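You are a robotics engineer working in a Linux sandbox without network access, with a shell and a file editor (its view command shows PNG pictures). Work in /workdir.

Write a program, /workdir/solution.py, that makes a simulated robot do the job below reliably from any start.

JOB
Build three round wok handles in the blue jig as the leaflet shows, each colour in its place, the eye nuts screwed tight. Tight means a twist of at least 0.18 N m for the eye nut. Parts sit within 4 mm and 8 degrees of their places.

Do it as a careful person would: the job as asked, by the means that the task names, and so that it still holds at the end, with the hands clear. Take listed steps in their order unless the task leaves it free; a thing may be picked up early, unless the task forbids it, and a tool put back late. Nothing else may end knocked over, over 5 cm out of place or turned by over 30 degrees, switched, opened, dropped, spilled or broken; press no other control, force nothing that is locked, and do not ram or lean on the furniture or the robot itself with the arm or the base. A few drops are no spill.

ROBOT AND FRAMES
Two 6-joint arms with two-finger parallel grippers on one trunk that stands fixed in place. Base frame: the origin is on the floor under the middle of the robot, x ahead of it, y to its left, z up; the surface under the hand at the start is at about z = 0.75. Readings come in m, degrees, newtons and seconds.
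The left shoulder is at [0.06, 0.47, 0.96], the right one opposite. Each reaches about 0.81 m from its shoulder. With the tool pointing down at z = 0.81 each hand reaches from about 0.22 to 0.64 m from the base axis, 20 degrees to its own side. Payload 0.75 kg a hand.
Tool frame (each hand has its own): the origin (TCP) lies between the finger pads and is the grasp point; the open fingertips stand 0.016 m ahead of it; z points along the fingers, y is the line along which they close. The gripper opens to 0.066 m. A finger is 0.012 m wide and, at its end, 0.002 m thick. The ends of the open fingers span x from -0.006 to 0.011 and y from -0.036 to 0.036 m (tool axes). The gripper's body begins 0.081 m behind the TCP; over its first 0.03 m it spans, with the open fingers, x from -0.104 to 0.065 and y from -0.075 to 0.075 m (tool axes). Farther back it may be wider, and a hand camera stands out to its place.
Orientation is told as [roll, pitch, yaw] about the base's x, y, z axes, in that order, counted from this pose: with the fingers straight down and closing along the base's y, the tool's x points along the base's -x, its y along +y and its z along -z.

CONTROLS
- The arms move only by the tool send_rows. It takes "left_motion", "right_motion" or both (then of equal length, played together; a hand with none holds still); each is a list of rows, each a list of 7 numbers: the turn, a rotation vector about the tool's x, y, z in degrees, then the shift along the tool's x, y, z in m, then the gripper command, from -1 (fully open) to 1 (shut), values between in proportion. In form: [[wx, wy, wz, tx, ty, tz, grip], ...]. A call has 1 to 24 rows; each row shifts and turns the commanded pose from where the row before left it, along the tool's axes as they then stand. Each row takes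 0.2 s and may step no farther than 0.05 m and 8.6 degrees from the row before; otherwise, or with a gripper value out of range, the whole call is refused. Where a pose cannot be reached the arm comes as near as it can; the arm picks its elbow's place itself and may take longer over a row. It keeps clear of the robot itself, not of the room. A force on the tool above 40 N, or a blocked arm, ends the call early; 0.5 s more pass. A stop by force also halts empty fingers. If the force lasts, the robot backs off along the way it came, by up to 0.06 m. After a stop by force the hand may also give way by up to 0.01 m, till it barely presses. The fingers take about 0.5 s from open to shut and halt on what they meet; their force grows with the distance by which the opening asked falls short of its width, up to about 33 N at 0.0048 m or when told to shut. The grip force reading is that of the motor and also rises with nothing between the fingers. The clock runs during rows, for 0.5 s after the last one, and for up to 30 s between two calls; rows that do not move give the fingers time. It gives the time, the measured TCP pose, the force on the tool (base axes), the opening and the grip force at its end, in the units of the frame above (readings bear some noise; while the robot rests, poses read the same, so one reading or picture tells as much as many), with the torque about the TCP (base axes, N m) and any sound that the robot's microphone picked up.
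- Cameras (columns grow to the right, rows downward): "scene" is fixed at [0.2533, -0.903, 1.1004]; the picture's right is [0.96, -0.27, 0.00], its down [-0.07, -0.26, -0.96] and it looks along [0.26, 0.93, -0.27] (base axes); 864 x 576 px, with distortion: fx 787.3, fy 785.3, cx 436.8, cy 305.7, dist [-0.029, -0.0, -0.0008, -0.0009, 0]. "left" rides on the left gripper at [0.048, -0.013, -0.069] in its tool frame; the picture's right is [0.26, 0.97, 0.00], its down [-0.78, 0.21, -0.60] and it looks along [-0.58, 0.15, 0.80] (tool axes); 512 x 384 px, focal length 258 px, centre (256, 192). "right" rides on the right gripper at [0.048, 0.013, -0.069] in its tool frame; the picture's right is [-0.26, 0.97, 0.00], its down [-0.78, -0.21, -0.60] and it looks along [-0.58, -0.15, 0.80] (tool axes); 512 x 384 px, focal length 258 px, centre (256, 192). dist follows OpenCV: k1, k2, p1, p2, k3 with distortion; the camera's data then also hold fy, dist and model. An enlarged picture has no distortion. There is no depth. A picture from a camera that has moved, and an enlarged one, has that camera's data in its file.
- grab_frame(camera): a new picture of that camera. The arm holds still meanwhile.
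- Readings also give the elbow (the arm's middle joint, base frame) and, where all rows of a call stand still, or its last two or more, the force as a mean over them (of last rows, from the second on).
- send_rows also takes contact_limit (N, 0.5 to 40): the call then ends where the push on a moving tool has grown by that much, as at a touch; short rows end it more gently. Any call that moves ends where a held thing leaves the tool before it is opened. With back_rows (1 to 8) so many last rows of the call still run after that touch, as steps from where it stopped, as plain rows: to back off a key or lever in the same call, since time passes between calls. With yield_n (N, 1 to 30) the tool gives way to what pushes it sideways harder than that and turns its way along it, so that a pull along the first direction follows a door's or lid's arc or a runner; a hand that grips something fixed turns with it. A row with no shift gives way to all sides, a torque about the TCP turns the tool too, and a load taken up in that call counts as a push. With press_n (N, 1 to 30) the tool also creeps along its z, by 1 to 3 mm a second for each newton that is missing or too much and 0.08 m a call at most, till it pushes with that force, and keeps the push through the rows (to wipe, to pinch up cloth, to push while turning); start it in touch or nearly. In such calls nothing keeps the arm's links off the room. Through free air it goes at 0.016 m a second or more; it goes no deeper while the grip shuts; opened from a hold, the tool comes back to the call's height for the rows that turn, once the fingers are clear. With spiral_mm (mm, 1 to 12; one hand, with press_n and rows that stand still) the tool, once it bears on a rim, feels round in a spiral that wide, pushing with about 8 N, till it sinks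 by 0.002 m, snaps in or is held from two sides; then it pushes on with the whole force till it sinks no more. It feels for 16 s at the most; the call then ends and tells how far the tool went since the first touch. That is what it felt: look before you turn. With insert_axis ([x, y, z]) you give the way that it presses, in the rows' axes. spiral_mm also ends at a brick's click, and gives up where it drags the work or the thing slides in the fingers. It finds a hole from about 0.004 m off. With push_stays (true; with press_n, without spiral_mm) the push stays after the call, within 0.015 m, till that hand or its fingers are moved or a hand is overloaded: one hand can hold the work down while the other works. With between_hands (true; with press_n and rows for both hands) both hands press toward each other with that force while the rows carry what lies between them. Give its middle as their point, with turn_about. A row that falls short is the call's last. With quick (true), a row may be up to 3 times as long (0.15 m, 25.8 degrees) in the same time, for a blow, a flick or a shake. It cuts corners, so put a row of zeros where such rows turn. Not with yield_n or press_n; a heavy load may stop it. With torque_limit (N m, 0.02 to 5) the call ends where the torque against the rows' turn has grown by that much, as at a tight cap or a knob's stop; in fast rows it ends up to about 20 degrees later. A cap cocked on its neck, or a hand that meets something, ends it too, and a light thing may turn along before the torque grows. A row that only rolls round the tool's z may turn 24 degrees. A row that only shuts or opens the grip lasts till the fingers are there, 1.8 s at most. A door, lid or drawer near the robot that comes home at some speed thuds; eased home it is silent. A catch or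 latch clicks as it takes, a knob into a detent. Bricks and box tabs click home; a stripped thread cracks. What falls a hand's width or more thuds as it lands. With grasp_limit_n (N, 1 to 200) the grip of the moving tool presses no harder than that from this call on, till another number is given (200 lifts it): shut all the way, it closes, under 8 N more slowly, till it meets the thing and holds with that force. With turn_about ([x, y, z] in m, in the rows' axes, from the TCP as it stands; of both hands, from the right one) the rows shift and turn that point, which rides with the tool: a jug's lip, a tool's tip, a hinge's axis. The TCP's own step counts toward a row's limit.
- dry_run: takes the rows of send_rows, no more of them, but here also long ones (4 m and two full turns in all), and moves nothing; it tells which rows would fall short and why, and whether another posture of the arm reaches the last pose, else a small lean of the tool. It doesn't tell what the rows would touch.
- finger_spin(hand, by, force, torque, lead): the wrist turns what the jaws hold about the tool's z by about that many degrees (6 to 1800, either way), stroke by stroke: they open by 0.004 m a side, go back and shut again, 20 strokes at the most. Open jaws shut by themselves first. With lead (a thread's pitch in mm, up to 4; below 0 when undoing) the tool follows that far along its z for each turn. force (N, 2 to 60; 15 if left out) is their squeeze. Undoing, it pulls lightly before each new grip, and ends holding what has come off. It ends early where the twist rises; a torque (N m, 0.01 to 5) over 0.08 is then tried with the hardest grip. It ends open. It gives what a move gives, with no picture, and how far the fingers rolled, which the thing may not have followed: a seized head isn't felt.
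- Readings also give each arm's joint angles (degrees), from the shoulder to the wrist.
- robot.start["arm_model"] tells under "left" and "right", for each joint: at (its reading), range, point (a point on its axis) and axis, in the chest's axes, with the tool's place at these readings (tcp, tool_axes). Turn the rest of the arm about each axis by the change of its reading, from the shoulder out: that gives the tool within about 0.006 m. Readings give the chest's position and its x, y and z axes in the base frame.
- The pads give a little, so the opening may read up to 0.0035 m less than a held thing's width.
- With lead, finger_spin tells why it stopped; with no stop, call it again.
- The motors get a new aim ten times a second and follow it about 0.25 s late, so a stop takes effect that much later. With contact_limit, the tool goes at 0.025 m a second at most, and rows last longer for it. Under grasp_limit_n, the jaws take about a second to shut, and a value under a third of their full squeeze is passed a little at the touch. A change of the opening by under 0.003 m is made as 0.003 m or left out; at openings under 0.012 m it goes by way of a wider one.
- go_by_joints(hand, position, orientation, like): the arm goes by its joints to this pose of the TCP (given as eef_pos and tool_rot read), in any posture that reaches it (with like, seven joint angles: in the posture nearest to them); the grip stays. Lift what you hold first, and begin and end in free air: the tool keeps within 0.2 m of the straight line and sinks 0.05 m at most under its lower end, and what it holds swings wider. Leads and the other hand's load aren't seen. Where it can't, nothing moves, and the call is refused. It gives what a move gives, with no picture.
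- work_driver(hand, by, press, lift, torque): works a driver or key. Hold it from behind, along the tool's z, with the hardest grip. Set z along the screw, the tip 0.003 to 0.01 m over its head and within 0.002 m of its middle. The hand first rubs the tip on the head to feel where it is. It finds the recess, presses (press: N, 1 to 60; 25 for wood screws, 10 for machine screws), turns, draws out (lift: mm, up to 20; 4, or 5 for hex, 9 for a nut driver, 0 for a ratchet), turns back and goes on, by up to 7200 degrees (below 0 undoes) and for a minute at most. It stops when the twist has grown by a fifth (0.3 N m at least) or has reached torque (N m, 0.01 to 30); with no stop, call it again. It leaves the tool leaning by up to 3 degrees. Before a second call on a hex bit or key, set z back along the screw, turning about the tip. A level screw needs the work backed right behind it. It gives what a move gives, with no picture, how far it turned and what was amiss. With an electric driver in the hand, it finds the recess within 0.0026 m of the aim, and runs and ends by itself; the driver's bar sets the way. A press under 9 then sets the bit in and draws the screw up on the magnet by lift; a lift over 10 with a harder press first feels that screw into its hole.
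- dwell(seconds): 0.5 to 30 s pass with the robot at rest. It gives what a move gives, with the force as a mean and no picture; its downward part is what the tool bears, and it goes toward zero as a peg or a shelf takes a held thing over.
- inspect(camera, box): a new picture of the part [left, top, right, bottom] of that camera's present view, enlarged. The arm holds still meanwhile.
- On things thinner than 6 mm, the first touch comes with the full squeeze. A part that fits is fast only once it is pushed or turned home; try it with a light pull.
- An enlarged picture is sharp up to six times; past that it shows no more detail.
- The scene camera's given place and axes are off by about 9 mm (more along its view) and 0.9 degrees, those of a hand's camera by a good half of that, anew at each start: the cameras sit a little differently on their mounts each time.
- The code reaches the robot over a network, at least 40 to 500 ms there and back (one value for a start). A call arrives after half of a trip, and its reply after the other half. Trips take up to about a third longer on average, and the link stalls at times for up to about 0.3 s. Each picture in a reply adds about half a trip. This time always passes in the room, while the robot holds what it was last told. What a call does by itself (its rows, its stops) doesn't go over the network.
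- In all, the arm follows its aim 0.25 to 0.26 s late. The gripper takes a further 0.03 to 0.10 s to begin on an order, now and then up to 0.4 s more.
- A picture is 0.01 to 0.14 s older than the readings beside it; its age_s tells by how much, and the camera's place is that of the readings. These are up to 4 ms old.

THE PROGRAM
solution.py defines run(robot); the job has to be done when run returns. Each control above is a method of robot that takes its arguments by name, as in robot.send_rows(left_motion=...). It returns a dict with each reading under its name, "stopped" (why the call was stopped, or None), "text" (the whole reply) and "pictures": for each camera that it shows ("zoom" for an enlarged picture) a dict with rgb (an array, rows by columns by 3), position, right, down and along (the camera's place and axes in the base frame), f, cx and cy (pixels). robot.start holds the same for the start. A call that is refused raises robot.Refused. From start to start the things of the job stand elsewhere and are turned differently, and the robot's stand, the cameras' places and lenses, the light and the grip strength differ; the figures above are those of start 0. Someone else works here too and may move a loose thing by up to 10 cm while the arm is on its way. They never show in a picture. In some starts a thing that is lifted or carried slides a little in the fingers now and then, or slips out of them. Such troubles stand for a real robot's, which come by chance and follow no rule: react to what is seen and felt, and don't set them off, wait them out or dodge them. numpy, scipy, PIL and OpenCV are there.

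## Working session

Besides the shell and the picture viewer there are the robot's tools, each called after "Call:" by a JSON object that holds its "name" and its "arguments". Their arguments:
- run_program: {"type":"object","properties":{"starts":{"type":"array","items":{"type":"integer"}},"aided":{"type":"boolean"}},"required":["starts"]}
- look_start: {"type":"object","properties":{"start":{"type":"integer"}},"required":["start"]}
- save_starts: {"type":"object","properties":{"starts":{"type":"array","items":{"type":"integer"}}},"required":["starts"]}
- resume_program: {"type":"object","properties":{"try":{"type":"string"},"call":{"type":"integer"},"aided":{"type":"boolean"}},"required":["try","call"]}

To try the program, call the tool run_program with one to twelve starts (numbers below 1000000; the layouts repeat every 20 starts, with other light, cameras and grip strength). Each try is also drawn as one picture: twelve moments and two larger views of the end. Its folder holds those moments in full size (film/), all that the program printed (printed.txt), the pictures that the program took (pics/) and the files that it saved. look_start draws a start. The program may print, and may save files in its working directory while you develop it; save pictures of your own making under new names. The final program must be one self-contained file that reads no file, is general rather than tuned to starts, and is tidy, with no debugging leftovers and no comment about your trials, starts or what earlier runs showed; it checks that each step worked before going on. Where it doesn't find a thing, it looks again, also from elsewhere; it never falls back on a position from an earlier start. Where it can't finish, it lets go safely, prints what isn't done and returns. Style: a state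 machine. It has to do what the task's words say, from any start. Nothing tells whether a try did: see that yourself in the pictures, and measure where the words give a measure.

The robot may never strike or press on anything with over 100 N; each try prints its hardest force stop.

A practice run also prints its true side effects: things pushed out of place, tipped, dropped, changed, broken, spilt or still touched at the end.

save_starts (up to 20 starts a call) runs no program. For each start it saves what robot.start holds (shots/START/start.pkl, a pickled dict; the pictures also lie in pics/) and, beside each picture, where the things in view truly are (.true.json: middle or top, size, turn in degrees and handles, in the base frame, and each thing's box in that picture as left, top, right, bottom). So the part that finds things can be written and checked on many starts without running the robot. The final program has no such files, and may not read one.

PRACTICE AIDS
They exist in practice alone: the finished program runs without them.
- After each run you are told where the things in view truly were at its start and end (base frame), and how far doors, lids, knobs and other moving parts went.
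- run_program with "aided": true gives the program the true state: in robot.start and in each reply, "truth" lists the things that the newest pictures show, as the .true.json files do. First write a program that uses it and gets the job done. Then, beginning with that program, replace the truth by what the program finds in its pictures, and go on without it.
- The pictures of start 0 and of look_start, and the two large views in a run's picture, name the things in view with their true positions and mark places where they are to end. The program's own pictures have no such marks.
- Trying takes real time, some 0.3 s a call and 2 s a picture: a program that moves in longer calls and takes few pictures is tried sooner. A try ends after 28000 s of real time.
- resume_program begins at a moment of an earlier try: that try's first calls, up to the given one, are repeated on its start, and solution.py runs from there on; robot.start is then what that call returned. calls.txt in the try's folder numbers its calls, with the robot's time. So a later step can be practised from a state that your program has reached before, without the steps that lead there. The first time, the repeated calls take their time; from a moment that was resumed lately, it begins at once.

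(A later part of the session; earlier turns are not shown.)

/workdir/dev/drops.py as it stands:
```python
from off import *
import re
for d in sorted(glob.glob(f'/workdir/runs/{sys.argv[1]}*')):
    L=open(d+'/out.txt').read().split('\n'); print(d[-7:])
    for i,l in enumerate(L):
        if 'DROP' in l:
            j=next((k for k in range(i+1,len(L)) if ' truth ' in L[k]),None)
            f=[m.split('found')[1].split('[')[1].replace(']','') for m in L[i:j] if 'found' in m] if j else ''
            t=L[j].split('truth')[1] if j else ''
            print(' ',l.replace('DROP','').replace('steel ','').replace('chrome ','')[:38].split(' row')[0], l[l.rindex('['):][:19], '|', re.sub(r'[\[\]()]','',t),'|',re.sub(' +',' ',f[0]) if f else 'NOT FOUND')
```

Call:
{"name": "run_program", "arguments": {"starts": [87,88,89,90,91,92,93,94], "aided": true}}

```text
start 87: the program ran to its end; ended at 661 s after 228 calls; force stops 0; side effects: none; picture: runs/033_start87/film.png
truly, at the start (base frame, m): socket rod middle [0.623, 0.285, 0.834], turned -90.0 degrees; flame guard middle [0.544, 0.333, 0.756], turned -101.0 degrees; beech long grip middle [0.589, -0.215, 0.781], turned -95.0 degrees; red grip band middle [0.435, 0.099, 0.756], turned -116.0 degrees; green grip end middle [0.416, -0.293, 0.765], turned -90.0 degrees; socket rod middle [0.623, 0.225, 0.834], turned -90.0 degrees; flame guard middle [0.552, 0.262, 0.756], turned -79.0 degrees; green long grip middle [0.713, -0.359, 0.781], turned -65.0 degrees; white grip band middle [0.399, 0.2, 0.756], turned -80.0 degrees; black grip end middle [0.537, -0.273, 0.765], turned -101.0 degrees; socket rod middle [0.623, 0.165, 0.834], turned -90.0 degrees; flame guard middle [0.562, 0.182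, 0.756], turned -88.0 degrees; black long grip middle [0.586, -0.136, 0.781], turned -73.0 degrees; yellow grip band middle [0.578, 0.111, 0.756], turned -55.0 degrees; beech grip end middle [0.537, -0.213, 0.765], turned -102.0 degrees; eye nut middle [0.459, -0.216, 0.77], turned -60.0 degrees
truly, at the end (base frame, m): socket rod middle [0.623, 0.285, 0.834], turned -90.0 degrees; flame guard middle [0.544, 0.333, 0.756], turned -101.0 degrees; beech long grip middle [0.589, -0.215, 0.781], turned -95.0 degrees; red grip band middle [0.435, 0.099, 0.756], turned -116.0 degrees; green grip end middle [0.416, -0.293, 0.765], turned -90.0 degrees; socket rod middle [0.623, 0.225, 0.834], turned -90.0 degrees; flame guard middle [0.552, 0.262, 0.756], turned -79.0 degrees; green long grip middle [0.713, -0.359, 0.781], turned -65.0 degrees; white grip band middle [0.399, 0.2, 0.756], turned -80.0 degrees; black grip end middle [0.537, -0.273, 0.765], turned -101.0 degrees; socket rod middle [0.623, 0.165, 0.834], turned -90.0 degrees; flame guard middle [0.562, 0.182, 0.756], turned -88.0 degrees; black long grip middle [0.553, -0.047, 0.765], turned 10.0 degrees; yellow grip band middle [0.578, 0.111, 0.756], turned -55.0 degrees; beech grip end middle [0.537, -0.213, 0.765], turned -102.0 degrees; eye nut middle [0.459, -0.216, 0.77], turned -60.0 degrees
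Trouble: the black long grip has slid in the fingers
Trouble: the black long grip is not in the fingers
Trouble: the black long grip is out of both hands' reach
Trouble: the black long grip is out of both hands' reach
Trouble: the black long grip is out of both hands' reach
Trouble: the black long grip is out of both hands' reach
Trouble: the black long grip is out of both hands' reach
Trouble: the black long grip is out of both hands' reach
Trouble: the black long grip is out of both hands' reach
Trouble: the black long grip is out of both hands' reach
Trouble: the black long grip is out of both hands' reach
Trouble: the black long grip is out of both hands' reach
Trouble: the black long grip is out of both hands' reach
Not done: socket rod at place 1, socket rod at place 2, socket rod at place 3, flame guard at place 1, flame guard at place 2, flame guard at place 3, long grip at place 1, long grip at place 2, long grip at place 3, grip band at place 1, grip band at place 2, grip band at place 3, grip end at place 1, grip end at place 2, grip end at place 3, eye nut at place 1, eye nut at place 2, eye nut at place 3.

start 88: the program ran to its end; ended at 836 s after 355 calls; force stops 0; side effects: none; picture: runs/033_start88/film.png
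truly, at the start (base frame, m): socket rod middle [0.623, 0.285, 0.834], turned -90.0 degrees; flame guard middle [0.532, 0.32, 0.756], turned -68.0 degrees; beech long grip middle [0.737, -0.236, 0.781], turned -95.0 degrees; red grip band middle [0.548, 0.159, 0.756], turned -69.0 degrees; green grip end middle [0.459, -0.343, 0.765], turned -100.0 degrees; socket rod middle [0.623, 0.225, 0.834], turned -90.0 degrees; flame guard middle [0.534, 0.232, 0.756], turned -76.0 degrees; green long grip middle [0.628, -0.378, 0.781], turned -59.0 degrees; white grip band middle [0.394, 0.249, 0.756], turned -51.0 degrees; black grip end middle [0.602, -0.316, 0.765], turned -95.0 degrees; socket rod middle [0.623, 0.165, 0.834], turned -90.0 degrees; flame guard middle [0.647, 0.095, 0.756], turned -74.0 degrees; black long grip middle [0.617, -0.204, 0.781], turned -116.0 degrees; yellow grip band middle [0.417, 0.196, 0.756], turned -88.0 degrees; beech grip end middle [0.593, -0.141, 0.765], turned -61.0 degrees; eye nut middle [0.35, -0.206, 0.77], turned -117.0 degrees
truly, at the end (base frame, m): socket rod middle [0.498, -0.115, 0.836], turned -90.0 degrees; flame guard middle [0.532, 0.32, 0.756], turned -68.0 degrees; beech long grip middle [0.737, -0.236, 0.781], turned -95.0 degrees; red grip band middle [0.548, 0.159, 0.756], turned -69.0 degrees; green grip end middle [0.459, -0.343, 0.765], turned -100.0 degrees; socket rod middle [0.498, -0.03, 0.836], turned -90.0 degrees; flame guard middle [0.452, 0.006, 0.766], turned -106.0 degrees; green long grip middle [0.628, -0.378, 0.781], turned -59.0 degrees; white grip band middle [0.394, 0.249, 0.756], turned -51.0 degrees; black grip end middle [0.602, -0.316, 0.765], turned -95.0 degrees; socket rod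 middle [0.498, 0.055, 0.836], turned -90.0 degrees; flame guard middle [0.498, -0.115, 0.797], turned 141.0 degrees; black long grip middle [0.617, -0.204, 0.781], turned -116.0 degrees; yellow grip band middle [0.417, 0.196, 0.756], turned -88.0 degrees; beech grip end middle [0.299, -0.126, 0.765], turned -39.0 degrees; eye nut middle [0.35, -0.206, 0.77], turned -117.0 degrees
The steel socket rod is at place 2.
The steel socket rod is at place 3.
The steel socket rod is at place 2.
The steel socket rod is at place 1.
The steel flame guard is at place 3.
Trouble: the steel flame guard is not in the fingers
Not in sight: steel flame guard
Not in sight: steel flame guard
Not done: flame guard at place 1, flame guard at place 2, long grip at place 1, long grip at place 2, long grip at place 3, grip band at place 1, grip band at place 2, grip band at place 3, grip end at place 1, grip end at place 2, grip end at place 3, eye nut at place 1, eye nut at place 2, eye nut at place 3.

start 89: the program ran to its end; ended at 2521 s after 1160 calls; force stops 0; side effects: none; picture: runs/033_start89/film.png
truly, at the start (base frame, m): socket rod middle [0.623, 0.285, 0.834], turned -90.0 degrees; flame guard middle [0.554, 0.32, 0.756], turned -87.0 degrees; beech long grip middle [0.633, -0.299, 0.781], turned -114.0 degrees; red grip band middle [0.373, 0.049, 0.756], turned -119.0 degrees; green grip end middle [0.539, -0.402, 0.765], turned -102.0 degrees; socket rod middle [0.623, 0.225, 0.834], turned -90.0 degrees; flame guard middle [0.552, 0.232, 0.756], turned -86.0 degrees; green long grip middle [0.666, -0.363, 0.781], turned -104.0 degrees; white grip band middle [0.412, 0.248, 0.756], turned -98.0 degrees; black grip end middle [0.563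, -0.321, 0.765], turned -119.0 degrees; socket rod middle [0.623, 0.165, 0.834], turned -90.0 degrees; flame guard middle [0.614, 0.086, 0.756], turned -69.0 degrees; black long grip middle [0.61, -0.113, 0.781], turned -99.0 degrees; yellow grip band middle [0.438, 0.169, 0.756], turned -75.0 degrees; beech grip end middle [0.561, -0.194, 0.765], turned -62.0 degrees; eye nut middle [0.448, -0.224, 0.77], turned -98.0 degrees
truly, at the end (base frame, m): socket rod middle [0.498, -0.115, 0.836], turned -94.0 degrees; flame guard middle [0.498, -0.03, 0.797], turned -87.0 degrees; beech long grip middle [0.498, 0.055, 0.834], turned -51.0 degrees; red grip band middle [0.498, 0.055, 0.871], turned -107.0 degrees; green grip end middle [0.498, 0.055, 0.892], turned -119.0 degrees; socket rod middle [0.498, -0.03, 0.836], turned -93.0 degrees; flame guard middle [0.498, -0.115, 0.797], turned 75.0 degrees; green long grip middle [0.498, -0.03, 0.834], turned -102.0 degrees; white grip band middle [0.498, -0.03, 0.871], turned -90.0 degrees; black grip end middle [0.498, -0.03, 0.892], turned -90.0 degrees; socket rod middle [0.498, 0.055, 0.836], turned -92.0 degrees; flame guard middle [0.498, 0.055, 0.797], turned -75.0 degrees; black long grip middle [0.498, -0.115, 0.834], turned -141.0 degrees; yellow grip band middle [0.498, -0.115, 0.871], turned -124.0 degrees; beech grip end middle [0.498, -0.115, 0.892], turned -129.0 degrees; eye nut middle [0.498, -0.03, 0.927], turned -167.0 degrees
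The steel socket rod is at place 2.
The steel socket rod is at place 3.
The steel socket rod is at place 2.
The steel socket rod is at place 1.
Trouble: the steel flame guard is not in the fingers
The steel flame guard is at place 3.
The steel flame guard is at place 2.
The steel flame guard is at place 1.
The black long grip is at place 3.
The green long grip is at place 2.
The beech long grip is at place 1.
Trouble: the yellow grip band is not in the fingers
Trouble: the yellow grip band is not in the fingers
The yellow grip band is at place 3.
The white grip band is at place 2.
The red grip band is at place 1.
The beech grip end is at place 3.
The black grip end is at place 2.
Trouble: the green grip end is not in the fingers
The green grip end is at place 1.
The chrome eye nut at place 3 is tight.
The chrome eye nut at place 2 is tight.
The chrome eye nut at place 1 is tight.
The three handles are built.

start 90: the program ran to its end; ended at 3178 s after 1387 calls; force stops 0; side effects: none; picture: runs/033_start90/film.png
truly, at the start (base frame, m): socket rod middle [0.623, 0.285, 0.834], turned -90.0 degrees; flame guard middle [0.405, 0.267, 0.756], turned -60.0 degrees; beech long grip middle [0.606, -0.339, 0.781], turned -81.0 degrees; red grip band middle [0.42, 0.15, 0.756], turned -106.0 degrees; green grip end middle [0.467, -0.366, 0.765], turned -93.0 degrees; socket rod middle [0.623, 0.225, 0.834], turned -90.0 degrees; flame guard middle [0.549, 0.238, 0.756], turned -109.0 degrees; green long grip middle [0.687, -0.278, 0.781], turned -84.0 degrees; white grip band middle [0.471, 0.274, 0.756], turned -89.0 degrees; black grip end middle [0.472, -0.212, 0.765], turned -69.0 degrees; socket rod middle [0.623, 0.165, 0.834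], turned -90.0 degrees; flame guard middle [0.604, 0.075, 0.756], turned -96.0 degrees; black long grip middle [0.607, -0.209, 0.781], turned -68.0 degrees; yellow grip band middle [0.494, 0.173, 0.756], turned -109.0 degrees; beech grip end middle [0.589, -0.081, 0.765], turned -97.0 degrees; eye nut middle [0.372, -0.145, 0.77], turned -117.0 degrees
truly, at the end (base frame, m): socket rod middle [0.498, -0.115, 0.836], turned -94.0 degrees; flame guard middle [0.498, -0.03, 0.797], turned -40.0 degrees; beech long grip middle [0.498, 0.055, 0.834], turned -26.0 degrees; red grip band middle [0.498, 0.055, 0.871], turned -117.0 degrees; green grip end middle [0.498, 0.055, 0.892], turned -130.0 degrees; socket rod middle [0.498, -0.03, 0.836], turned -93.0 degrees; flame guard middle [0.498, 0.055, 0.797], turned 168.0 degrees; green long grip middle [0.498, -0.03, 0.834], turned -61.0 degrees; white grip band middle [0.498, -0.03, 0.871], turned -84.0 degrees; black grip end middle [0.498, -0.03, 0.892], turned -88.0 degrees; socket rod middle [0.498, 0.055, 0.836], turned -93.0 degrees; flame guard middle [0.498, -0.115, 0.797], turned 165.0 degrees; black long grip middle [0.498, -0.115, 0.834], turned -104.0 degrees; yellow grip band middle [0.498, -0.115, 0.871], turned -176.0 degrees; beech grip end middle [0.498, -0.115, 0.892], turned -115.0 degrees; eye nut middle [0.498, 0.055, 0.927], turned 117.0 degrees
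Trouble: the steel flame guard is not in the fingers
The steel socket rod is at place 2.
The steel socket rod is at place 3.
The steel socket rod is at place 2.
The steel socket rod is at place 1.
The steel flame guard is at place 3.
Trouble: the steel flame guard is not in the fingers
Trouble: the steel flame guard is not in the fingers
Trouble: the steel flame guard is not in the fingers
The steel flame guard is at place 2.
Trouble: the steel flame guard is not in the fingers
The steel flame guard is at place 1.
Trouble: the black long grip is not in the fingers
Trouble: the black long grip is not in the fingers
The black long grip is at place 3.
The green long grip is at place 2.
The beech long grip is at place 1.
The yellow grip band is at place 3.
The white grip band is at place 2.
The red grip band is at place 1.
The beech grip end is at place 3.
The black grip end is at place 2.
The green grip end is at place 1.
Trouble: the chrome eye nut is not in the fingers
Trouble: there is no free way for the right hand
Trouble: the chrome eye nut is not in the fingers
Trouble: the chrome eye nut is not on its rod
The chrome eye nut at place 3 is tight.
The chrome eye nut at place 2 is tight.
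Trouble: the chrome eye nut is not in the fingers
The chrome eye nut at place 1 is tight.
The three handles are built.

start 91: the program ran to its end; ended at 2727 s after 1179 calls; force stops 0; side effects: none; picture: runs/033_start91/film.png
truly, at the start (base frame, m): socket rod middle [0.623, 0.285, 0.834], turned -90.0 degrees; flame guard middle [0.524, 0.281, 0.756], turned -100.0 degrees; beech long grip middle [0.666, -0.244, 0.781], turned -54.0 degrees; red grip band middle [0.446, 0.142, 0.756], turned -105.0 degrees; green grip end middle [0.474, -0.376, 0.765], turned -73.0 degrees; socket rod middle [0.623, 0.225, 0.834], turned -90.0 degrees; flame guard middle [0.527, 0.216, 0.756], turned -94.0 degrees; green long grip middle [0.721, -0.305, 0.781], turned -86.0 degrees; white grip band middle [0.368, 0.317, 0.756], turned -59.0 degrees; black grip end middle [0.457, -0.268, 0.765], turned -59.0 degrees; socket rod middle [0.623, 0.165, 0.834], turned -90.0 degrees; flame guard middle [0.527, 0.146, 0.756], turned -108.0 degrees; black long grip middle [0.579, -0.135, 0.781], turned -88.0 degrees; yellow grip band middle [0.392, 0.173, 0.756], turned -72.0 degrees; beech grip end middle [0.517, -0.22, 0.765], turned -115.0 degrees; eye nut middle [0.414, -0.097, 0.77], turned -81.0 degrees
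truly, at the end (base frame, m): socket rod middle [0.498, -0.115, 0.836], turned -94.0 degrees; flame guard middle [0.498, -0.115, 0.797], turned -168.0 degrees; beech long grip middle [0.499, 0.054, 0.834], turned 8.0 degrees; red grip band middle [0.498, 0.055, 0.871], turned -121.0 degrees; green grip end middle [0.498, 0.055, 0.892], turned -96.0 degrees; socket rod middle [0.498, -0.03, 0.836], turned -90.0 degrees; flame guard middle [0.498, -0.03, 0.797], turned -99.0 degrees; green long grip middle [0.498, -0.03, 0.834], turned 113.0 degrees; white grip band middle [0.498, -0.03, 0.871], turned -19.0 degrees; black grip end middle [0.498, -0.031, 0.892], turned 30.0 degrees; socket rod middle [0.498, 0.055, 0.836], turned -90.0 degrees; flame guard middle [0.498, 0.055, 0.797], turned -128.0 degrees; black long grip middle [0.498, -0.115, 0.834], turned -139.0 degrees; yellow grip band middle [0.499, -0.115, 0.871], turned -125.0 degrees; beech grip end middle [0.498, -0.115, 0.892], turned -128.0 degrees; eye nut middle [0.306, 0.0, 0.77], turned -90.0 degrees
The steel socket rod is at place 2.
The steel socket rod is at place 3.
The steel socket rod is at place 2.
The steel socket rod is at place 1.
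Trouble: the steel flame guard is not in the fingers
The steel flame guard is at place 3.
The steel flame guard is at place 2.
Trouble: the steel flame guard is not in the fingers
Trouble: the steel flame guard is not where it was
The steel flame guard is at place 1.
The black long grip is at place 3.
Trouble: the green long grip is not in the fingers
Trouble: the green long grip is not in the fingers
The green long grip is at place 2.
The beech long grip is at place 1.
Trouble: the yellow grip band is not in the fingers
The yellow grip band is at place 3.
The white grip band is at place 2.
The red grip band is at place 1.
Trouble: the beech grip end is not in the fingers
The beech grip end is at place 3.
Trouble: the black grip end is not in the fingers
Trouble: the black grip end is not on its seat
The black grip end is at place 2.
The green grip end is at place 1.
The chrome eye nut at place 3 is tight.
Trouble: the chrome eye nut is not in the fingers
Trouble: there is no free way for the right hand
Trouble: the chrome eye nut is not in the fingers
Trouble: the chrome eye nut is not in the fingers
Trouble: the chrome eye nut is not in the fingers
Trouble: there is no free way for the right hand
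Trouble: the chrome eye nut is not in the fingers
Trouble: the chrome eye nut is out of both hands' reach
Trouble: the chrome eye nut is out of both hands' reach
Trouble: the chrome eye nut is out of both hands' reach
Trouble: the chrome eye nut is out of both hands' reach
Not done: eye nut at place 1, eye nut at place 2.

start 92: the program ran to its end; ended at 2298 s after 1041 calls; force stops 0; side effects: none; picture: runs/033_start92/film.png
truly, at the start (base frame, m): socket rod middle [0.623, 0.185, 0.834], turned -90.0 degrees; flame guard middle [0.54, 0.193, 0.756], turned -60.0 degrees; beech long grip middle [0.72, -0.335, 0.781], turned -85.0 degrees; red grip band middle [0.571, -0.049, 0.756], turned -66.0 degrees; green grip end middle [0.599, -0.413, 0.765], turned -70.0 degrees; socket rod middle [0.623, 0.125, 0.834], turned -90.0 degrees; flame guard middle [0.546, 0.123, 0.756], turned -104.0 degrees; green long grip middle [0.633, -0.485, 0.781], turned -70.0 degrees; white grip band middle [0.46, 0.196, 0.756], turned -98.0 degrees; black grip end middle [0.459, -0.378, 0.765], turned -129.0 degrees; socket rod middle [0.623, 0.065, 0.834], turned -90.0 degrees; flame guard middle [0.552, 0.044, 0.756], turned -74.0 degrees; black long grip middle [0.727, -0.247, 0.781], turned -73.0 degrees; yellow grip band middle [0.418, -0.001, 0.756], turned -76.0 degrees; beech grip end middle [0.596, -0.34, 0.765], turned -112.0 degrees; eye nut middle [0.476, -0.299, 0.77], turned -71.0 degrees
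truly, at the end (base frame, m): socket rod middle [0.498, -0.215, 0.836], turned -94.0 degrees; flame guard middle [0.497, -0.215, 0.797], turned -135.0 degrees; beech long grip middle [0.498, -0.045, 0.834], turned -37.0 degrees; red grip band middle [0.497, -0.045, 0.871], turned -59.0 degrees; green grip end middle [0.498, -0.045, 0.892], turned -29.0 degrees; socket rod middle [0.498, -0.13, 0.836], turned -93.0 degrees; flame guard middle [0.498, -0.13, 0.797], turned -156.0 degrees; green long grip middle [0.498, -0.13, 0.834], turned -42.0 degrees; white grip band middle [0.498, -0.13, 0.871], turned -178.0 degrees; black grip end middle [0.498, -0.13, 0.892], turned -127.0 degrees; socket rod middle [0.498, -0.045, 0.836], turned -90.0 degrees; flame guard middle [0.498, -0.046, 0.797], turned -69.0 degrees; black long grip middle [0.498, -0.215, 0.834], turned -101.0 degrees; yellow grip band middle [0.498, -0.215, 0.871], turned -106.0 degrees; beech grip end middle [0.498, -0.215, 0.892], turned -120.0 degrees; eye nut middle [0.469, -0.272, 0.762], turned -6.0 degrees
The steel socket rod is at place 1.
The steel socket rod is at place 3.
The steel socket rod is at place 1.
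The steel socket rod is at place 2.
The steel socket rod is at place 1.
The steel flame guard is at place 3.
Trouble: the steel flame guard is not in the fingers
The steel flame guard is at place 2.
The steel flame guard is at place 1.
The black long grip is at place 3.
The green long grip is at place 2.
The beech long grip is at place 1.
Trouble: the yellow grip band is not in the fingers
The yellow grip band is at place 3.
The white grip band is at place 2.
Trouble: the red grip band is not in the fingers
The red grip band is at place 1.
The beech grip end is at place 3.
The black grip end is at place 2.
The green grip end is at place 1.
The chrome eye nut at place 3 is tight.
Trouble: the chrome eye nut is not in the fingers
The chrome eye nut at place 2 is tight.
Trouble: the chrome eye nut is not in the fingers
Trouble: the chrome eye nut is out of both hands' reach
Trouble: the chrome eye nut is out of both hands' reach
Trouble: the chrome eye nut is out of both hands' reach
Trouble: the chrome eye nut is out of both hands' reach
Trouble: the chrome eye nut is out of both hands' reach
Trouble: the chrome eye nut is out of both hands' reach
Trouble: the chrome eye nut is out of both hands' reach
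Trouble: the chrome eye nut is out of both hands' reach
Not done: eye nut at place 1.

start 93: the program ran to its end; ended at 1872 s after 775 calls; force stops 0; side effects: none; picture: runs/033_start93/film.png
truly, at the start (base frame, m): socket rod middle [0.623, 0.285, 0.834], turned -90.0 degrees; flame guard middle [0.515, 0.336, 0.756], turned -80.0 degrees; beech long grip middle [0.592, -0.264, 0.781], turned -70.0 degrees; red grip band middle [0.356, 0.119, 0.756], turned -90.0 degrees; green grip end middle [0.592, -0.361, 0.765], turned -81.0 degrees; socket rod middle [0.623, 0.225, 0.834], turned -90.0 degrees; flame guard middle [0.532, 0.23, 0.756], turned -75.0 degrees; green long grip middle [0.691, -0.334, 0.781], turned -116.0 degrees; white grip band middle [0.385, 0.176, 0.756], turned -104.0 degrees; black grip end middle [0.611, -0.207, 0.765], turned -56.0 degrees; socket rod middle [0.623, 0.165, 0.834], turned -90.0 degrees; flame guard middle [0.584, 0.099, 0.756], turned -90.0 degrees; black long grip middle [0.58, -0.129, 0.781], turned -92.0 degrees; yellow grip band middle [0.456, 0.164, 0.756], turned -60.0 degrees; beech grip end middle [0.53, -0.248, 0.765], turned -70.0 degrees; eye nut middle [0.408, -0.21, 0.77], turned -59.0 degrees
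truly, at the end (base frame, m): socket rod middle [0.498, -0.115, 0.836], turned -90.0 degrees; flame guard middle [0.498, -0.116, 0.797], turned -170.0 degrees; beech long grip middle [0.498, 0.055, 0.834], turned -14.0 degrees; red grip band middle [0.497, 0.055, 0.871], turned -69.0 degrees; green grip end middle [0.498, 0.056, 0.892], turned 3.0 degrees; socket rod middle [0.498, -0.03, 0.836], turned -90.0 degrees; flame guard middle [0.498, -0.031, 0.797], turned -36.0 degrees; green long grip middle [0.498, -0.03, 0.834], turned -68.0 degrees; white grip band middle [0.498, -0.03, 0.871], turned -68.0 degrees; black grip end middle [0.498, -0.031, 0.892], turned -29.0 degrees; socket rod middle [0.498, 0.055, 0.836], turned -90.0 degrees; flame guard middle [0.497, 0.055, 0.797], turned 171.0 degrees; black long grip middle [0.498, -0.115, 0.834], turned -85.0 degrees; yellow grip band middle [0.497, -0.115, 0.871], turned -107.0 degrees; beech grip end middle [0.498, -0.115, 0.892], turned 95.0 degrees; eye nut middle [0.407, -0.209, 0.77], turned -60.0 degrees
The steel socket rod is at place 2.
The steel socket rod is at place 3.
The steel socket rod is at place 2.
The steel socket rod is at place 1.
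The steel flame guard is at place 3.
The steel flame guard is at place 2.
Trouble: the steel flame guard is not in the fingers
The steel flame guard is at place 1.
The black long grip is at place 3.
Trouble: the green long grip has slid in the fingers
Trouble: the green long grip is not in the fingers
The green long grip is at place 2.
The beech long grip is at place 1.
The yellow grip band is at place 3.
The white grip band is at place 2.
The red grip band is at place 1.
Trouble: the beech grip end is not in the fingers
Trouble: the beech grip end is not in the fingers
The beech grip end is at place 3.
The black grip end is at place 2.
The green grip end is at place 1.
Trouble: the chrome eye nut is not in the fingers
Trouble: there is no free way for the right hand
Trouble: there is no free way for the right hand
Trouble: there is no free way for the right hand
Trouble: there is no free way for the right hand
Trouble: there is no free way for the right hand
Trouble: there is no free way for the right hand
Trouble: there is no free way for the right hand
Trouble: there is no free way for the right hand
Trouble: there is no free way for the right hand
Not done: eye nut at place 1, eye nut at place 2, eye nut at place 3.

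start 94: the program ran to its end; ended at 1143 s after 466 calls; force stops 0; side effects: none; picture: runs/033_start94/film.png
truly, at the start (base frame, m): socket rod middle [0.623, 0.285, 0.834], turned -90.0 degrees; flame guard middle [0.545, 0.313, 0.756], turned -69.0 degrees; beech long grip middle [0.597, -0.272, 0.781], turned -86.0 degrees; red grip band middle [0.409, 0.102, 0.756], turned -78.0 degrees; green grip end middle [0.555, -0.384, 0.765], turned -76.0 degrees; socket rod middle [0.623, 0.225, 0.834], turned -90.0 degrees; flame guard middle [0.575, 0.09, 0.756], turned -98.0 degrees; green long grip middle [0.669, -0.332, 0.781], turned -92.0 degrees; white grip band middle [0.46, 0.288, 0.756], turned -66.0 degrees; black grip end middle [0.498, -0.279, 0.765], turned -113.0 degrees; socket rod middle [0.623, 0.165, 0.834], turned -90.0 degrees; flame guard middle [0.551, 0.157, 0.756], turned -61.0 degrees; black long grip middle [0.59, -0.154, 0.781], turned -76.0 degrees; yellow grip band middle [0.471, 0.171, 0.756], turned -124.0 degrees; beech grip end middle [0.618, -0.213, 0.765], turned -98.0 degrees; eye nut middle [0.43, -0.172, 0.77], turned -85.0 degrees
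truly, at the end (base frame, m): socket rod middle [0.498, -0.115, 0.836], turned -90.0 degrees; flame guard middle [0.498, 0.055, 0.797], turned -109.0 degrees; beech long grip middle [0.597, -0.272, 0.781], turned -86.0 degrees; red grip band middle [0.409, 0.102, 0.756], turned -78.0 degrees; green grip end middle [0.555, -0.384, 0.765], turned -76.0 degrees; socket rod middle [0.498, -0.03, 0.836], turned -90.0 degrees; flame guard middle [0.498, -0.116, 0.797], turned 156.0 degrees; green long grip middle [0.669, -0.332, 0.781], turned -92.0 degrees; white grip band middle [0.46, 0.288, 0.756], turned -66.0 degrees; black grip end middle [0.481, -0.3, 0.765], turned -118.0 degrees; socket rod middle [0.498, 0.055, 0.836], turned -90.0 degrees; flame guard middle [0.498, -0.029, 0.797], turned -55.0 degrees; black long grip middle [0.512, -0.281, 0.765], turned -125.0 degrees; yellow grip band middle [0.471, 0.171, 0.756], turned -124.0 degrees; beech grip end middle [0.618, -0.213, 0.765], turned -98.0 degrees; eye nut middle [0.43, -0.172, 0.77], turned -85.0 degrees
The steel socket rod is at place 2.
The steel socket rod is at place 3.
The steel socket rod is at place 2.
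The steel socket rod is at place 1.
The steel flame guard is at place 3.
Trouble: the steel flame guard is not in the fingers
Trouble: the steel flame guard is not in the fingers
Trouble: the steel flame guard is not in the fingers
The steel flame guard is at place 2.
The steel flame guard is at place 1.
Trouble: the black long grip is not in the fingers
Trouble: there is no free way for the right hand
Trouble: there is no free way for the right hand
Trouble: there is no free way for the right hand
Trouble: there is no free way for the right hand
Trouble: there is no free way for the right hand
Trouble: there is no free way for the right hand
Trouble: there is no free way for the right hand
Trouble: there is no free way for the right hand
Trouble: there is no free way for the right hand
Trouble: there is no free way for the right hand
Trouble: there is no free way for the right hand
Not done: long grip at place 1, long grip at place 2, long grip at place 3, grip band at place 1, grip band at place 2, grip band at place 3, grip end at place 1, grip end at place 2, grip end at place 3, eye nut at place 1, eye nut at place 2, eye nut at place 3.
```

```bash
cd /workdir; python3 dev/drops.py 033 | cut -c1-230
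```

```text
start87
  [88]  black long grip [ 0.58 -0.14  0.79] |  0.553, -0.047, 0.765, 10.0, 90, 0.743, 0.787 | 554.09 -50.54 765.7 FALLEN -169 0.60
start88
  [259]  flame guard [0.54 0.23 0.81] |  0.452, 0.006, 0.766, -106.0, 112, 0.739, 0.794 | NOT FOUND
start89
  [212]  flame guard [0.3  0.   0.81] |  0.368, -0.145, 0.756, -2.0, 180, 0.75, 0.762 |  373.6 -144.6 756. FALLEN 90 0.72
  [441]  yellow grip band [ 0.31 -0.    0.81] |  0.345, -0.061, 0.756, -106.0, 0, 0.75, 0.762 | 351.49 -59.77 756. -0 0.69
  [468]  yellow grip band [ 0.35 -0.06  0.81] |  0.439, -0.161, 0.756, -123.0, 0, 0.75, 0.762 |  444.62 -161.6 756. -0 0.70
  [603]  green grip end [ 0.53 -0.4   0.81] |  0.505, -0.408, 0.765, -103.0, 0, 0.75, 0.78 | NOT FOUND
start90
  [83]  flame guard [0.6  0.07 0.8 ] |  0.592, 0.083, 0.756, -95.0, 0, 0.75, 0.762 | 589.47 81.72 756. 0 0.73
  [336]  flame guard [0.54 0.24 0.81] |  0.527, 0.203, 0.756, -110.0, 0, 0.75, 0.762 | 524.88 202.2 756. -0 0.68
  [381]  flame guard [0.4  0.27 0.77] |  0.404, 0.271, 0.756, -52.0, 0, 0.75, 0.762 | 402.27 270.47 756. -0 0.67
  [427]  flame guard [0.52 0.2  0.77] |  0.527, 0.203, 0.756, -110.0, 0, 0.75, 0.762 | 524.9 202.04 756. -0 0.69
  [475]  black long grip [ 0.6  -0.21  0.82] |  0.628, -0.209, 0.765, -80.0, 90, 0.743, 0.787 |  620.95 -211.09 765.7 FALLEN 99 0.68
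  [523]  black long grip [ 0.31 -0.22  0.79] |  0.31, -0.221, 0.781, -82.0, 180, 0.75, 0.812 |  304.17 -219.27 780. 0 0.69
  [797]  eye nut [ 0.37 -0.14  0.82] |  0.294, -0.275, 0.756, 130.0, 103, 0.741, 0.771 | NOT FOUND
  [915]  eye nut [ 0.49 -0.12  0.98] |  0.364, -0.095, 0.756, -141.0, 103, 0.741, 0.771 | 360.2 -92.99 756.46 FALLEN 44 0.45
  [1248]  eye nut [ 0.33 -0.07  0.81] |  0.367, 0.006, 0.77, 152.0, 0, 0.75, 0.79 | 363.85 7.35 770. 151 0.49
  [1275]  eye nut [0.36 0.01 0.82] |  | NOT FOUND
start91
  [196]  flame guard [0.52 0.29 0.81] |  0.366, 0.079, 0.756, -126.0, 0, 0.75, 0.762 | 368.3 84.3 756. -0 0.69
  [276]  flame guard [0.52 0.16 0.81] |  0.42, 0.124, 0.762, -95.0, 21, 0.747, 0.778 | 422.49 130.03 756. FALLEN 90 0.53
  [368]  green long grip [ 0.72 -0.3   0.83] |  0.627, -0.324, 0.781, -85.0, 0, 0.75, 0.812 |  633.88 -316.39 780. 0 0.55
  [385]  green long grip [ 0.63 -0.32  0.79] |  0.616, -0.263, 0.765, -170.0, 90, 0.745, 0.785 |  622.78 -257.82 765.7 FALLEN -170 0.57
  [502]  yellow grip band [0.39 0.18 0.77] |  0.374, 0.17, 0.756, -72.0, 0, 0.75, 0.762 | 374.79 174.59 756. 0 0.57
  [607]  beech grip end [ 0.52 -0.22  0.81] |  0.507, -0.214, 0.765, -115.0, 0, 0.75, 0.78 |  513.8 -206.97 765. 0 0.58
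  [655]  black grip end [ 0.46 -0.26  0.81] |  0.498, -0.115, 0.892, -119.0, 0, 0.877, 0.907 | NOT FOUND
  [933]  eye nut [ 0.4  -0.38  0.83] |  0.413, -0.097, 0.77, -84.0, 0, 0.75, 0.79 |  399.34 -116.32 756.46 FALLEN -55 0.49
  [1106]  eye nut [ 0.3  -0.02  0.82] |  0.413, -0.097, 0.77, -84.0, 0, 0.75, 0.79 |  346.64 -120.27 756.46 FALLEN 146 0.52
start92
  [341]  flame guard [0.35 0.08 0.8 ] |  0.356, 0.069, 0.756, -123.0, 0, 0.75, 0.762 | 352.2 68.7 756. 0 0.71
  [502]  yellow grip band [ 0.41 -0.    0.8 ] |  0.418, -0.004, 0.756, -76.0, 0, 0.75, 0.762 | 414.96 -4.35 756. 0 0.65
  [588]  red grip band [ 0.31 -0.01  0.81] |  0.315, -0.005, 0.756, -44.0, 0, 0.75, 0.762 | 311.07 -5.83 756. 0 0.71
  [820]  eye nut [ 0.43 -0.45  0.82] |  0.476, -0.299, 0.77, -71.0, 0, 0.75, 0.79 |  430.3 -452.5 770. 118 0.54
  [956]  eye nut [ 0.47 -0.3   0.79] |  0.469, -0.272, 0.762, -6.0, 78, 0.74, 0.784 |  469.07 -272.51 756.46 FALLEN -170 0.39
start93
  [322]  flame guard [0.43 0.27 0.81] |  0.426, 0.123, 0.756, -143.0, 0, 0.75, 0.762 | 429.43 113.97 756. 0 0.66
  [394]  green long grip [ 0.68 -0.35  0.79] |  0.39, 0.028, 0.781, -71.0, 0, 0.75, 0.812 | 390.82 19.33 780. -0 0.65
  [416]  green long grip [0.39 0.02 0.83] |  0.39, 0.028, 0.781, -71.0, 0, 0.75, 0.812 | 390.82 19.33 780. -0 0.65
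  [582]  beech grip end [ 0.52 -0.26  0.81] |  0.377, -0.071, 0.765, 96.0, 93, 0.745, 0.785 | 376.21 -79.03 765.48 FALLEN 88 0.74
  [643]  beech grip end [0.31 0.08 0.81] |  0.31, 0.091, 0.765, 123.0, 0, 0.75, 0.78 | 312.31 83.92 765. 0 0.60
  [743]  eye nut [ 0.41 -0.32  0.82] |  0.407, -0.209, 0.77, -60.0, 0, 0.75, 0.79 |  415.87 -278.46 756.46 FALLEN 2 0.55
start94
  [303]  flame guard [0.55 0.16 0.81] |  0.55, 0.158, 0.756, -61.0, 0, 0.75, 0.762 | 550.07 157.23 756. -0 0.72
  [325]  flame guard [0.55 0.16 0.77] |  0.548, 0.158, 0.756, -60.0, 0, 0.75, 0.762 | 548.72 157.47 756. -0 0.73
  [347]  flame guard [0.55 0.16 0.81] |  0.428, 0.046, 0.756, -76.0, 0, 0.75, 0.762 | 428.44 45.66 756. 0 0.74
  [435]  black long grip [ 0.58 -0.16  0.82] |  0.529, -0.281, 0.765, -127.0, 90, 0.75, 0.78 |  528.52 -282.14 765.7 FALLEN -123 0.45
```

```bash
cd /workdir && ls && wc -l src/*.py && cat final.sh && cat build.sh && tail -30 runs/033_start93/out.txt | cut -c1-220
```

```text
build.sh
dev
final.sh
final_v1.py.txt
last.sh
mont.py
pics
runs
shots
solution.py
src
src_bak1
src_bak2
src_bak3
src_bak4
src_bak5
src_bak6
src_bak7
start0
v
   111 src/a_geo.py
   170 src/b_shapes.py
   173 src/c_view.py
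   218 src/d_arm.py
    43 src/dbg.py
    95 src/e_calib.py
   180 src/f_room.py
   163 src/g_find.py
   304 src/h_bench.py
   525 src/i_job.py
    46 src/x1.py
     7 src/x10.py
    14 src/x11.py
     9 src/x12.py
    20 src/x13.py
     6 src/x14.py
    32 src/x2.py
    19 src/x3.py
    24 src/x4.py
    16 src/x5.py
     5 src/x6.py
    16 src/x7.py
    16 src/x8.py
     2 src/x9.py
    58 src/xl.py
  2272 total
#!/bin/bash
cd /workdir; cat src/[a-j]_*.py | grep -vE '^\s*(say|note)\(' > solution.py; python3 -c "import solution"; grep -nE '\b(say|note|tr)\(' solution.py | grep -v 'self.note\|def note'; wc solution.py
#!/bin/bash
# usage: build.sh experiment.py
cd /workdir; cat src/[a-j]_*.py src/dbg.py ${1:+src/xl.py src/$1} > solution.py; cat src/[a-j]_*.py src/dbg.py src/xl.py > dev/lib.py; python3 -c "import solution"
[768]   grip off [0.02 1.48 1.27] 0.0273
[770]   in hand [-2.05  0.05  0.88] [-0.01 -2.4   0.5 ] 0.45 0.0273 [([0.407, -0.209, 0.77], -60.0, 0, [0.75, 0.79])]
[770] TROUBLE carry there is no free way for the right hand
[770] recover
[770] put_aside
[770] TROUBLE carry there is no free way for the right hand
[770] recover
[770] put_aside
[770] TROUBLE carry there is no free way for the right hand
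[770] recover
[770] put_aside
[770] TROUBLE carry there is no free way for the right hand
[770] recover
[770] put_aside
[770] TROUBLE carry there is no free way for the right hand
[770] recover
[770] put_aside
[770] TROUBLE carry there is no free way for the right hand
[770] recover
[770] put_aside
[770] TROUBLE carry there is no free way for the right hand
[770] recover
[770] put_aside
[770] TROUBLE carry there is no free way for the right hand
[770] recover
[770] put_aside
[770] TROUBLE carry there is no free way for the right hand
[770] clear_hands
[775] report
[775] end 1782.0 198.613850263
```

```bash
cd /workdir && cat src/f_room.py
```

```text
# ---------------------------------------------------------------- the parts, and the room between them

# seat: height of the foot in a finished handle; tips: height of the fingertips in a grip; reach: how far the
# fingertips pass the axis; opening: of the jaws before a grip; girth: what they hold; leeway: of the aim at the
# entry; leans: of the hand (from, best, to, at need); plain: the least support that makes a sighting plain; colours: by
# place in the jig, from the yellow dot on; repose: how it lies when it has fallen over.
Kind = namedtuple("Kind", "name shape seat tips reach opening girth leeway leans plain colours repose")
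# slope: of the axis; height: of the foot's middle; waist: where along the axis it is taken; girth: what the jaws
# hold there; reversible: whether its two ends are alike.
Repose = namedtuple("Repose", "slope height waist girth reversible")
# pose: of the tool, in the part's frame.
Grip = namedtuple("Grip", "pose opening girth")


def part_kind(name, shape, sizes, leans, plain, colours, repose):
    repose = Repose(repose[0] * DEG, *np.array(repose[1:]) * MM, shape in (LONG, BAND))
    return Kind(name, shape, *np.array(sizes) * MM, np.array(leans) * DEG, plain, colours, repose)


RODS = part_kind("socket rod", ROD, (0, 88, 8, 24, 6, 0.8), (14, 24, 46, 54), 0.47, ("steel",) * 3, (-3.7, 13.2, 58, 6))
GUARDS = part_kind("flame guard", GUARD, (35, 4.5, 3, 43, 31.4, 1), (10, 22, 46, 54), 0.48, ("steel",) * 3, (-90, 12, 1.1, 40))
LONGS = part_kind("long grip", LONG, (47, 26, 7, 45, 31.4, 1), (10, 22, 54, 66), 0.42, ("beech", "green", "black"), (0, 15.7, 33, 31.4))
BANDS = part_kind("grip band", BAND, (109, 2.5, 3, 43, 31.4, 1), (10, 22, 46, 54), 0.46, ("red", "white", "yellow"), (0, 15.7, 9, 31.4))
ENDS = part_kind("grip end", END, (121, 4.5, 5, 45, 31.4, 1), (10, 22, 46, 54), 0.38, ("green", "black", "beech"), (-2, 16, 14, 31.4))
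NUTS = part_kind("eye nut", NUT, (151, 18.5, 6.4, 30, 5, 0.8), (8, 10, 28, 28), 0.37, ("chrome",) * 3, (-14, 11.3, 25.5, 29))
LEAFLET = [RODS, GUARDS, LONGS, BANDS, ENDS, NUTS]
RACK_FLOOR, STAND_OFF = 4 * MM, 50 * MM
# The room, counted from the jig, that belongs to the job on its right.
NEXT_WORKPLACE = np.array(list(product(np.arange(-0.08, 0.19, 0.015), np.arange(-0.65, -0.49, 0.015), (0.015, 0.035))))


class Part:
    """A part as last seen; it has no pose while it is missing. Its place is the jig's pocket that it is in or over, if any."""

    def __init__(self, kind, colour):
        self.kind, self.colour, self.pose, self.place = kind, colour, None, None

    def __str__(self):
        return "%s %s" % (self.colour, self.kind.name)

    @property
    def foot(self):
        return self.pose[:3, 3]

    @property
    def yaw(self):
        return yaw_of(self.pose)

    @property
    def middle(self):
        return middle_of(self.kind.shape, self.pose)

    def skin(self):
        return apply(self.pose, self.kind.shape.skin)


def middle_of(shape, pose):
    return apply(pose, UP * shape.middle_height)


def is_fallen(pose):
    return pose[2, 2] < 0.7


def upright(foot, yaw):
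    return frame(foot, turn(UP * yaw))


def lying(kind, spot, azimuth):
    """The pose of a fallen part with its middle over the spot and its top toward the azimuth."""
    axes = turn(UP * (azimuth + np.pi / 2)) @ turn((np.pi / 2 - kind.repose.slope, 0, 0))
    return frame(spot + UP * kind.repose.height - axes[:, 2] * (1, 1, 0) * kind.shape.middle_height, axes)


def pinch(point, floor, reach, azimuth, lean):
    """The tool's pose that has the fingertips that far past a point, or above it if they would get below the floor."""
    axes = hand_axes(azimuth, lean)
    height = max(point[2], floor + 4.9 * MM * abs(np.sin(lean)) + reach * np.cos(lean))
    return frame((*point[:2], height) - axes @ (3.4 * MM, 0, 15.7 * MM - reach), axes)


def grip_pose(kind, foot, azimuth, lean):
    """The tool's pose for a grip on an upright part."""
    return pinch(foot, foot[2] + kind.tips, kind.reach, azimuth, lean)


def held_in_cramped_room(kind):
    """The kind with the grip for where room is short: across a nut's ring, or else higher up and with the jaws less wide."""
    if kind is NUTS:
        return kind._replace(opening=kind.repose.girth + 14 * MM, girth=kind.repose.girth)
    return kind._replace(tips=max(kind.tips, 0.45 * kind.shape.height), opening=kind.opening - 5 * MM)


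def backed_off(pose, distance):
    return pose @ frame((0, 0, -distance))


class Hand:
    """The room that a hand and its load take up, as convex lumps in the tool's frame."""
    RAIL, HOUSING, WRIST = [(-19, 22), (-75, 75), (-100, -67)], [(-104, -20), (-24, 24), (-136, -100)], [(-34, 32), (-32, 32), (-230, -95)]

    def __init__(self, arm, width, load=None):
        camera = [(15, 66), arm.told_mount[1, 3] / MM + np.array([-19, 19]), (-100, -62)]
        body = [np.array(list(product(*spans))) * MM for spans in (self.RAIL, self.HOUSING, self.WRIST, camera)]
        loads = [] if load is None else [load]
        self.lumps, self.aloft = body + Fingers(width).both(Fingers.BULK), np.vstack(body + loads)
        self.faces = [np.unique(ConvexHull(lump).equations.round(6), axis=0) for lump in self.lumps + loads]

    def skin(self, pose):
        return apply(pose, np.vstack([(lump[:, None] + lump).reshape(-1, 3) / 2 for lump in self.lumps]))

    def clearance(self, pose, obstacles):
        near = apply(inverse(pose), obstacles[np.linalg.norm(obstacles - pose[:3, 3], axis=1) < 0.26])
        gaps = [(near @ faces[:, :3].T + faces[:, 3]).max(1).min(initial=1) for faces in self.faces]
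        return min(gaps + [apply(pose, self.aloft)[:, 2].min() - TABLE])


def descent(arm, hand, pose, obstacles, wanted, step):
    """How much of the wanted way straight down is free for the hand, and leaves its wrist bent enough to back off."""
    depth = 0
    while depth + step < wanted and hand.clearance(moved(pose, -UP * (depth + step)), obstacles) > 9 * MM:
        depth += step
    while depth > 0 and not arm.can_take(backed_off(moved(pose, -UP * depth), STAND_OFF), 7 * DEG):
        depth = max(0, depth - 15 * MM)
    return depth


def strain(arm, hand, poses, obstacles):
    """How awkward these poses are for an arm; infinite if it cannot take them or they touch something."""
    stretch, twist = max(arm.stretch(pose) for pose in poses), wrapped(jaw_heading(poses[0]) - arm.bearing(poses[0][:3, 3]))
    if stretch > arm.FULL_STRETCH or abs(twist) > 125 * DEG:
        return np.inf
    gap = min(hand.clearance(pose, obstacles) for pose in poses)
    if gap < MM or not all(arm.can_take(pose) for pose in (poses[0], poses[-1])):
        return np.inf
    excesses = 3.5 - gap / (4 * MM), 6 - gap / (0.5 * MM), (stretch - 0.55) / 0.012, (stretch - 0.582) / 0.003, abs(twist) / (50 * DEG)
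    return sum(max(0, excess) ** 2 for excess in excesses)


def raised(arm, pose, height, back=0.0):
    """The pose at that height or above, drawn back toward the shoulder as far as asked and as the reach needs."""
    inward = -heading(arm.bearing(pose[:3, 3]))
    pose = moved(pose, UP * max(0, height - pose[2, 3]) + inward * back)
    return moved(pose, inward * 1.2 * max(0, arm.stretch(pose) - 0.57))


def passing(way):
    for a, b in zip(way, way[1:]):
        for share in np.linspace(0, 1, steps_needed(a, b, 12 * MM, 5 * DEG) + 1):
            yield between(a, b, share)


def route(arm, hand, goal, obstacles, margin=22 * MM):
    """Poses that lead the hand to the goal with the most room, up to the margin, and by the shortest such way."""
    start = arm.pose
    ways = [[start, raised(arm, start, height, back), raised(arm, goal, height, ahead), goal]
            for height in np.arange(0.8, 1.11, 0.05) for back in (0, 0.1) for ahead in (0, 0.1)]
    ways.sort(key=lambda way: sum(np.linalg.norm(a[:3, 3] - b[:3, 3]) for a, b in zip(way, way[1:])))
    ends = [(pose[:3, 3], hand.clearance(pose, obstacles) - 2 * MM) for pose in (start, goal)]

    def lack(pose):
        wanted = min([margin] + [gap + 0.2 * np.linalg.norm(pose[:3, 3] - point) for point, gap in ends])
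        return wanted - hand.clearance(pose, obstacles)

    best = (np.inf, None)
    for way in ways if arm.stretch(goal) < arm.FULL_STRETCH + 4 * MM else ():
        worst, poses = 0, []
        for pose in passing(way):
            worst, poses = max(worst, lack(pose)), poses + [pose]
            if worst >= best[0]:
                break
        if worst < best[0] and all(arm.can_take(pose, 8 * DEG) for pose in way[1:-1]) and arm.can_pass(poses):
            best = worst, way
        if best[0] == 0:
            break
    if best[0] > margin:
        raise Trouble("there is no free way for the %s hand" % arm.side)
    return [b for a, b in zip(best[1], best[1][1:]) if b is goal or abs(difference(a, b)).max() > 2 * MM]
```

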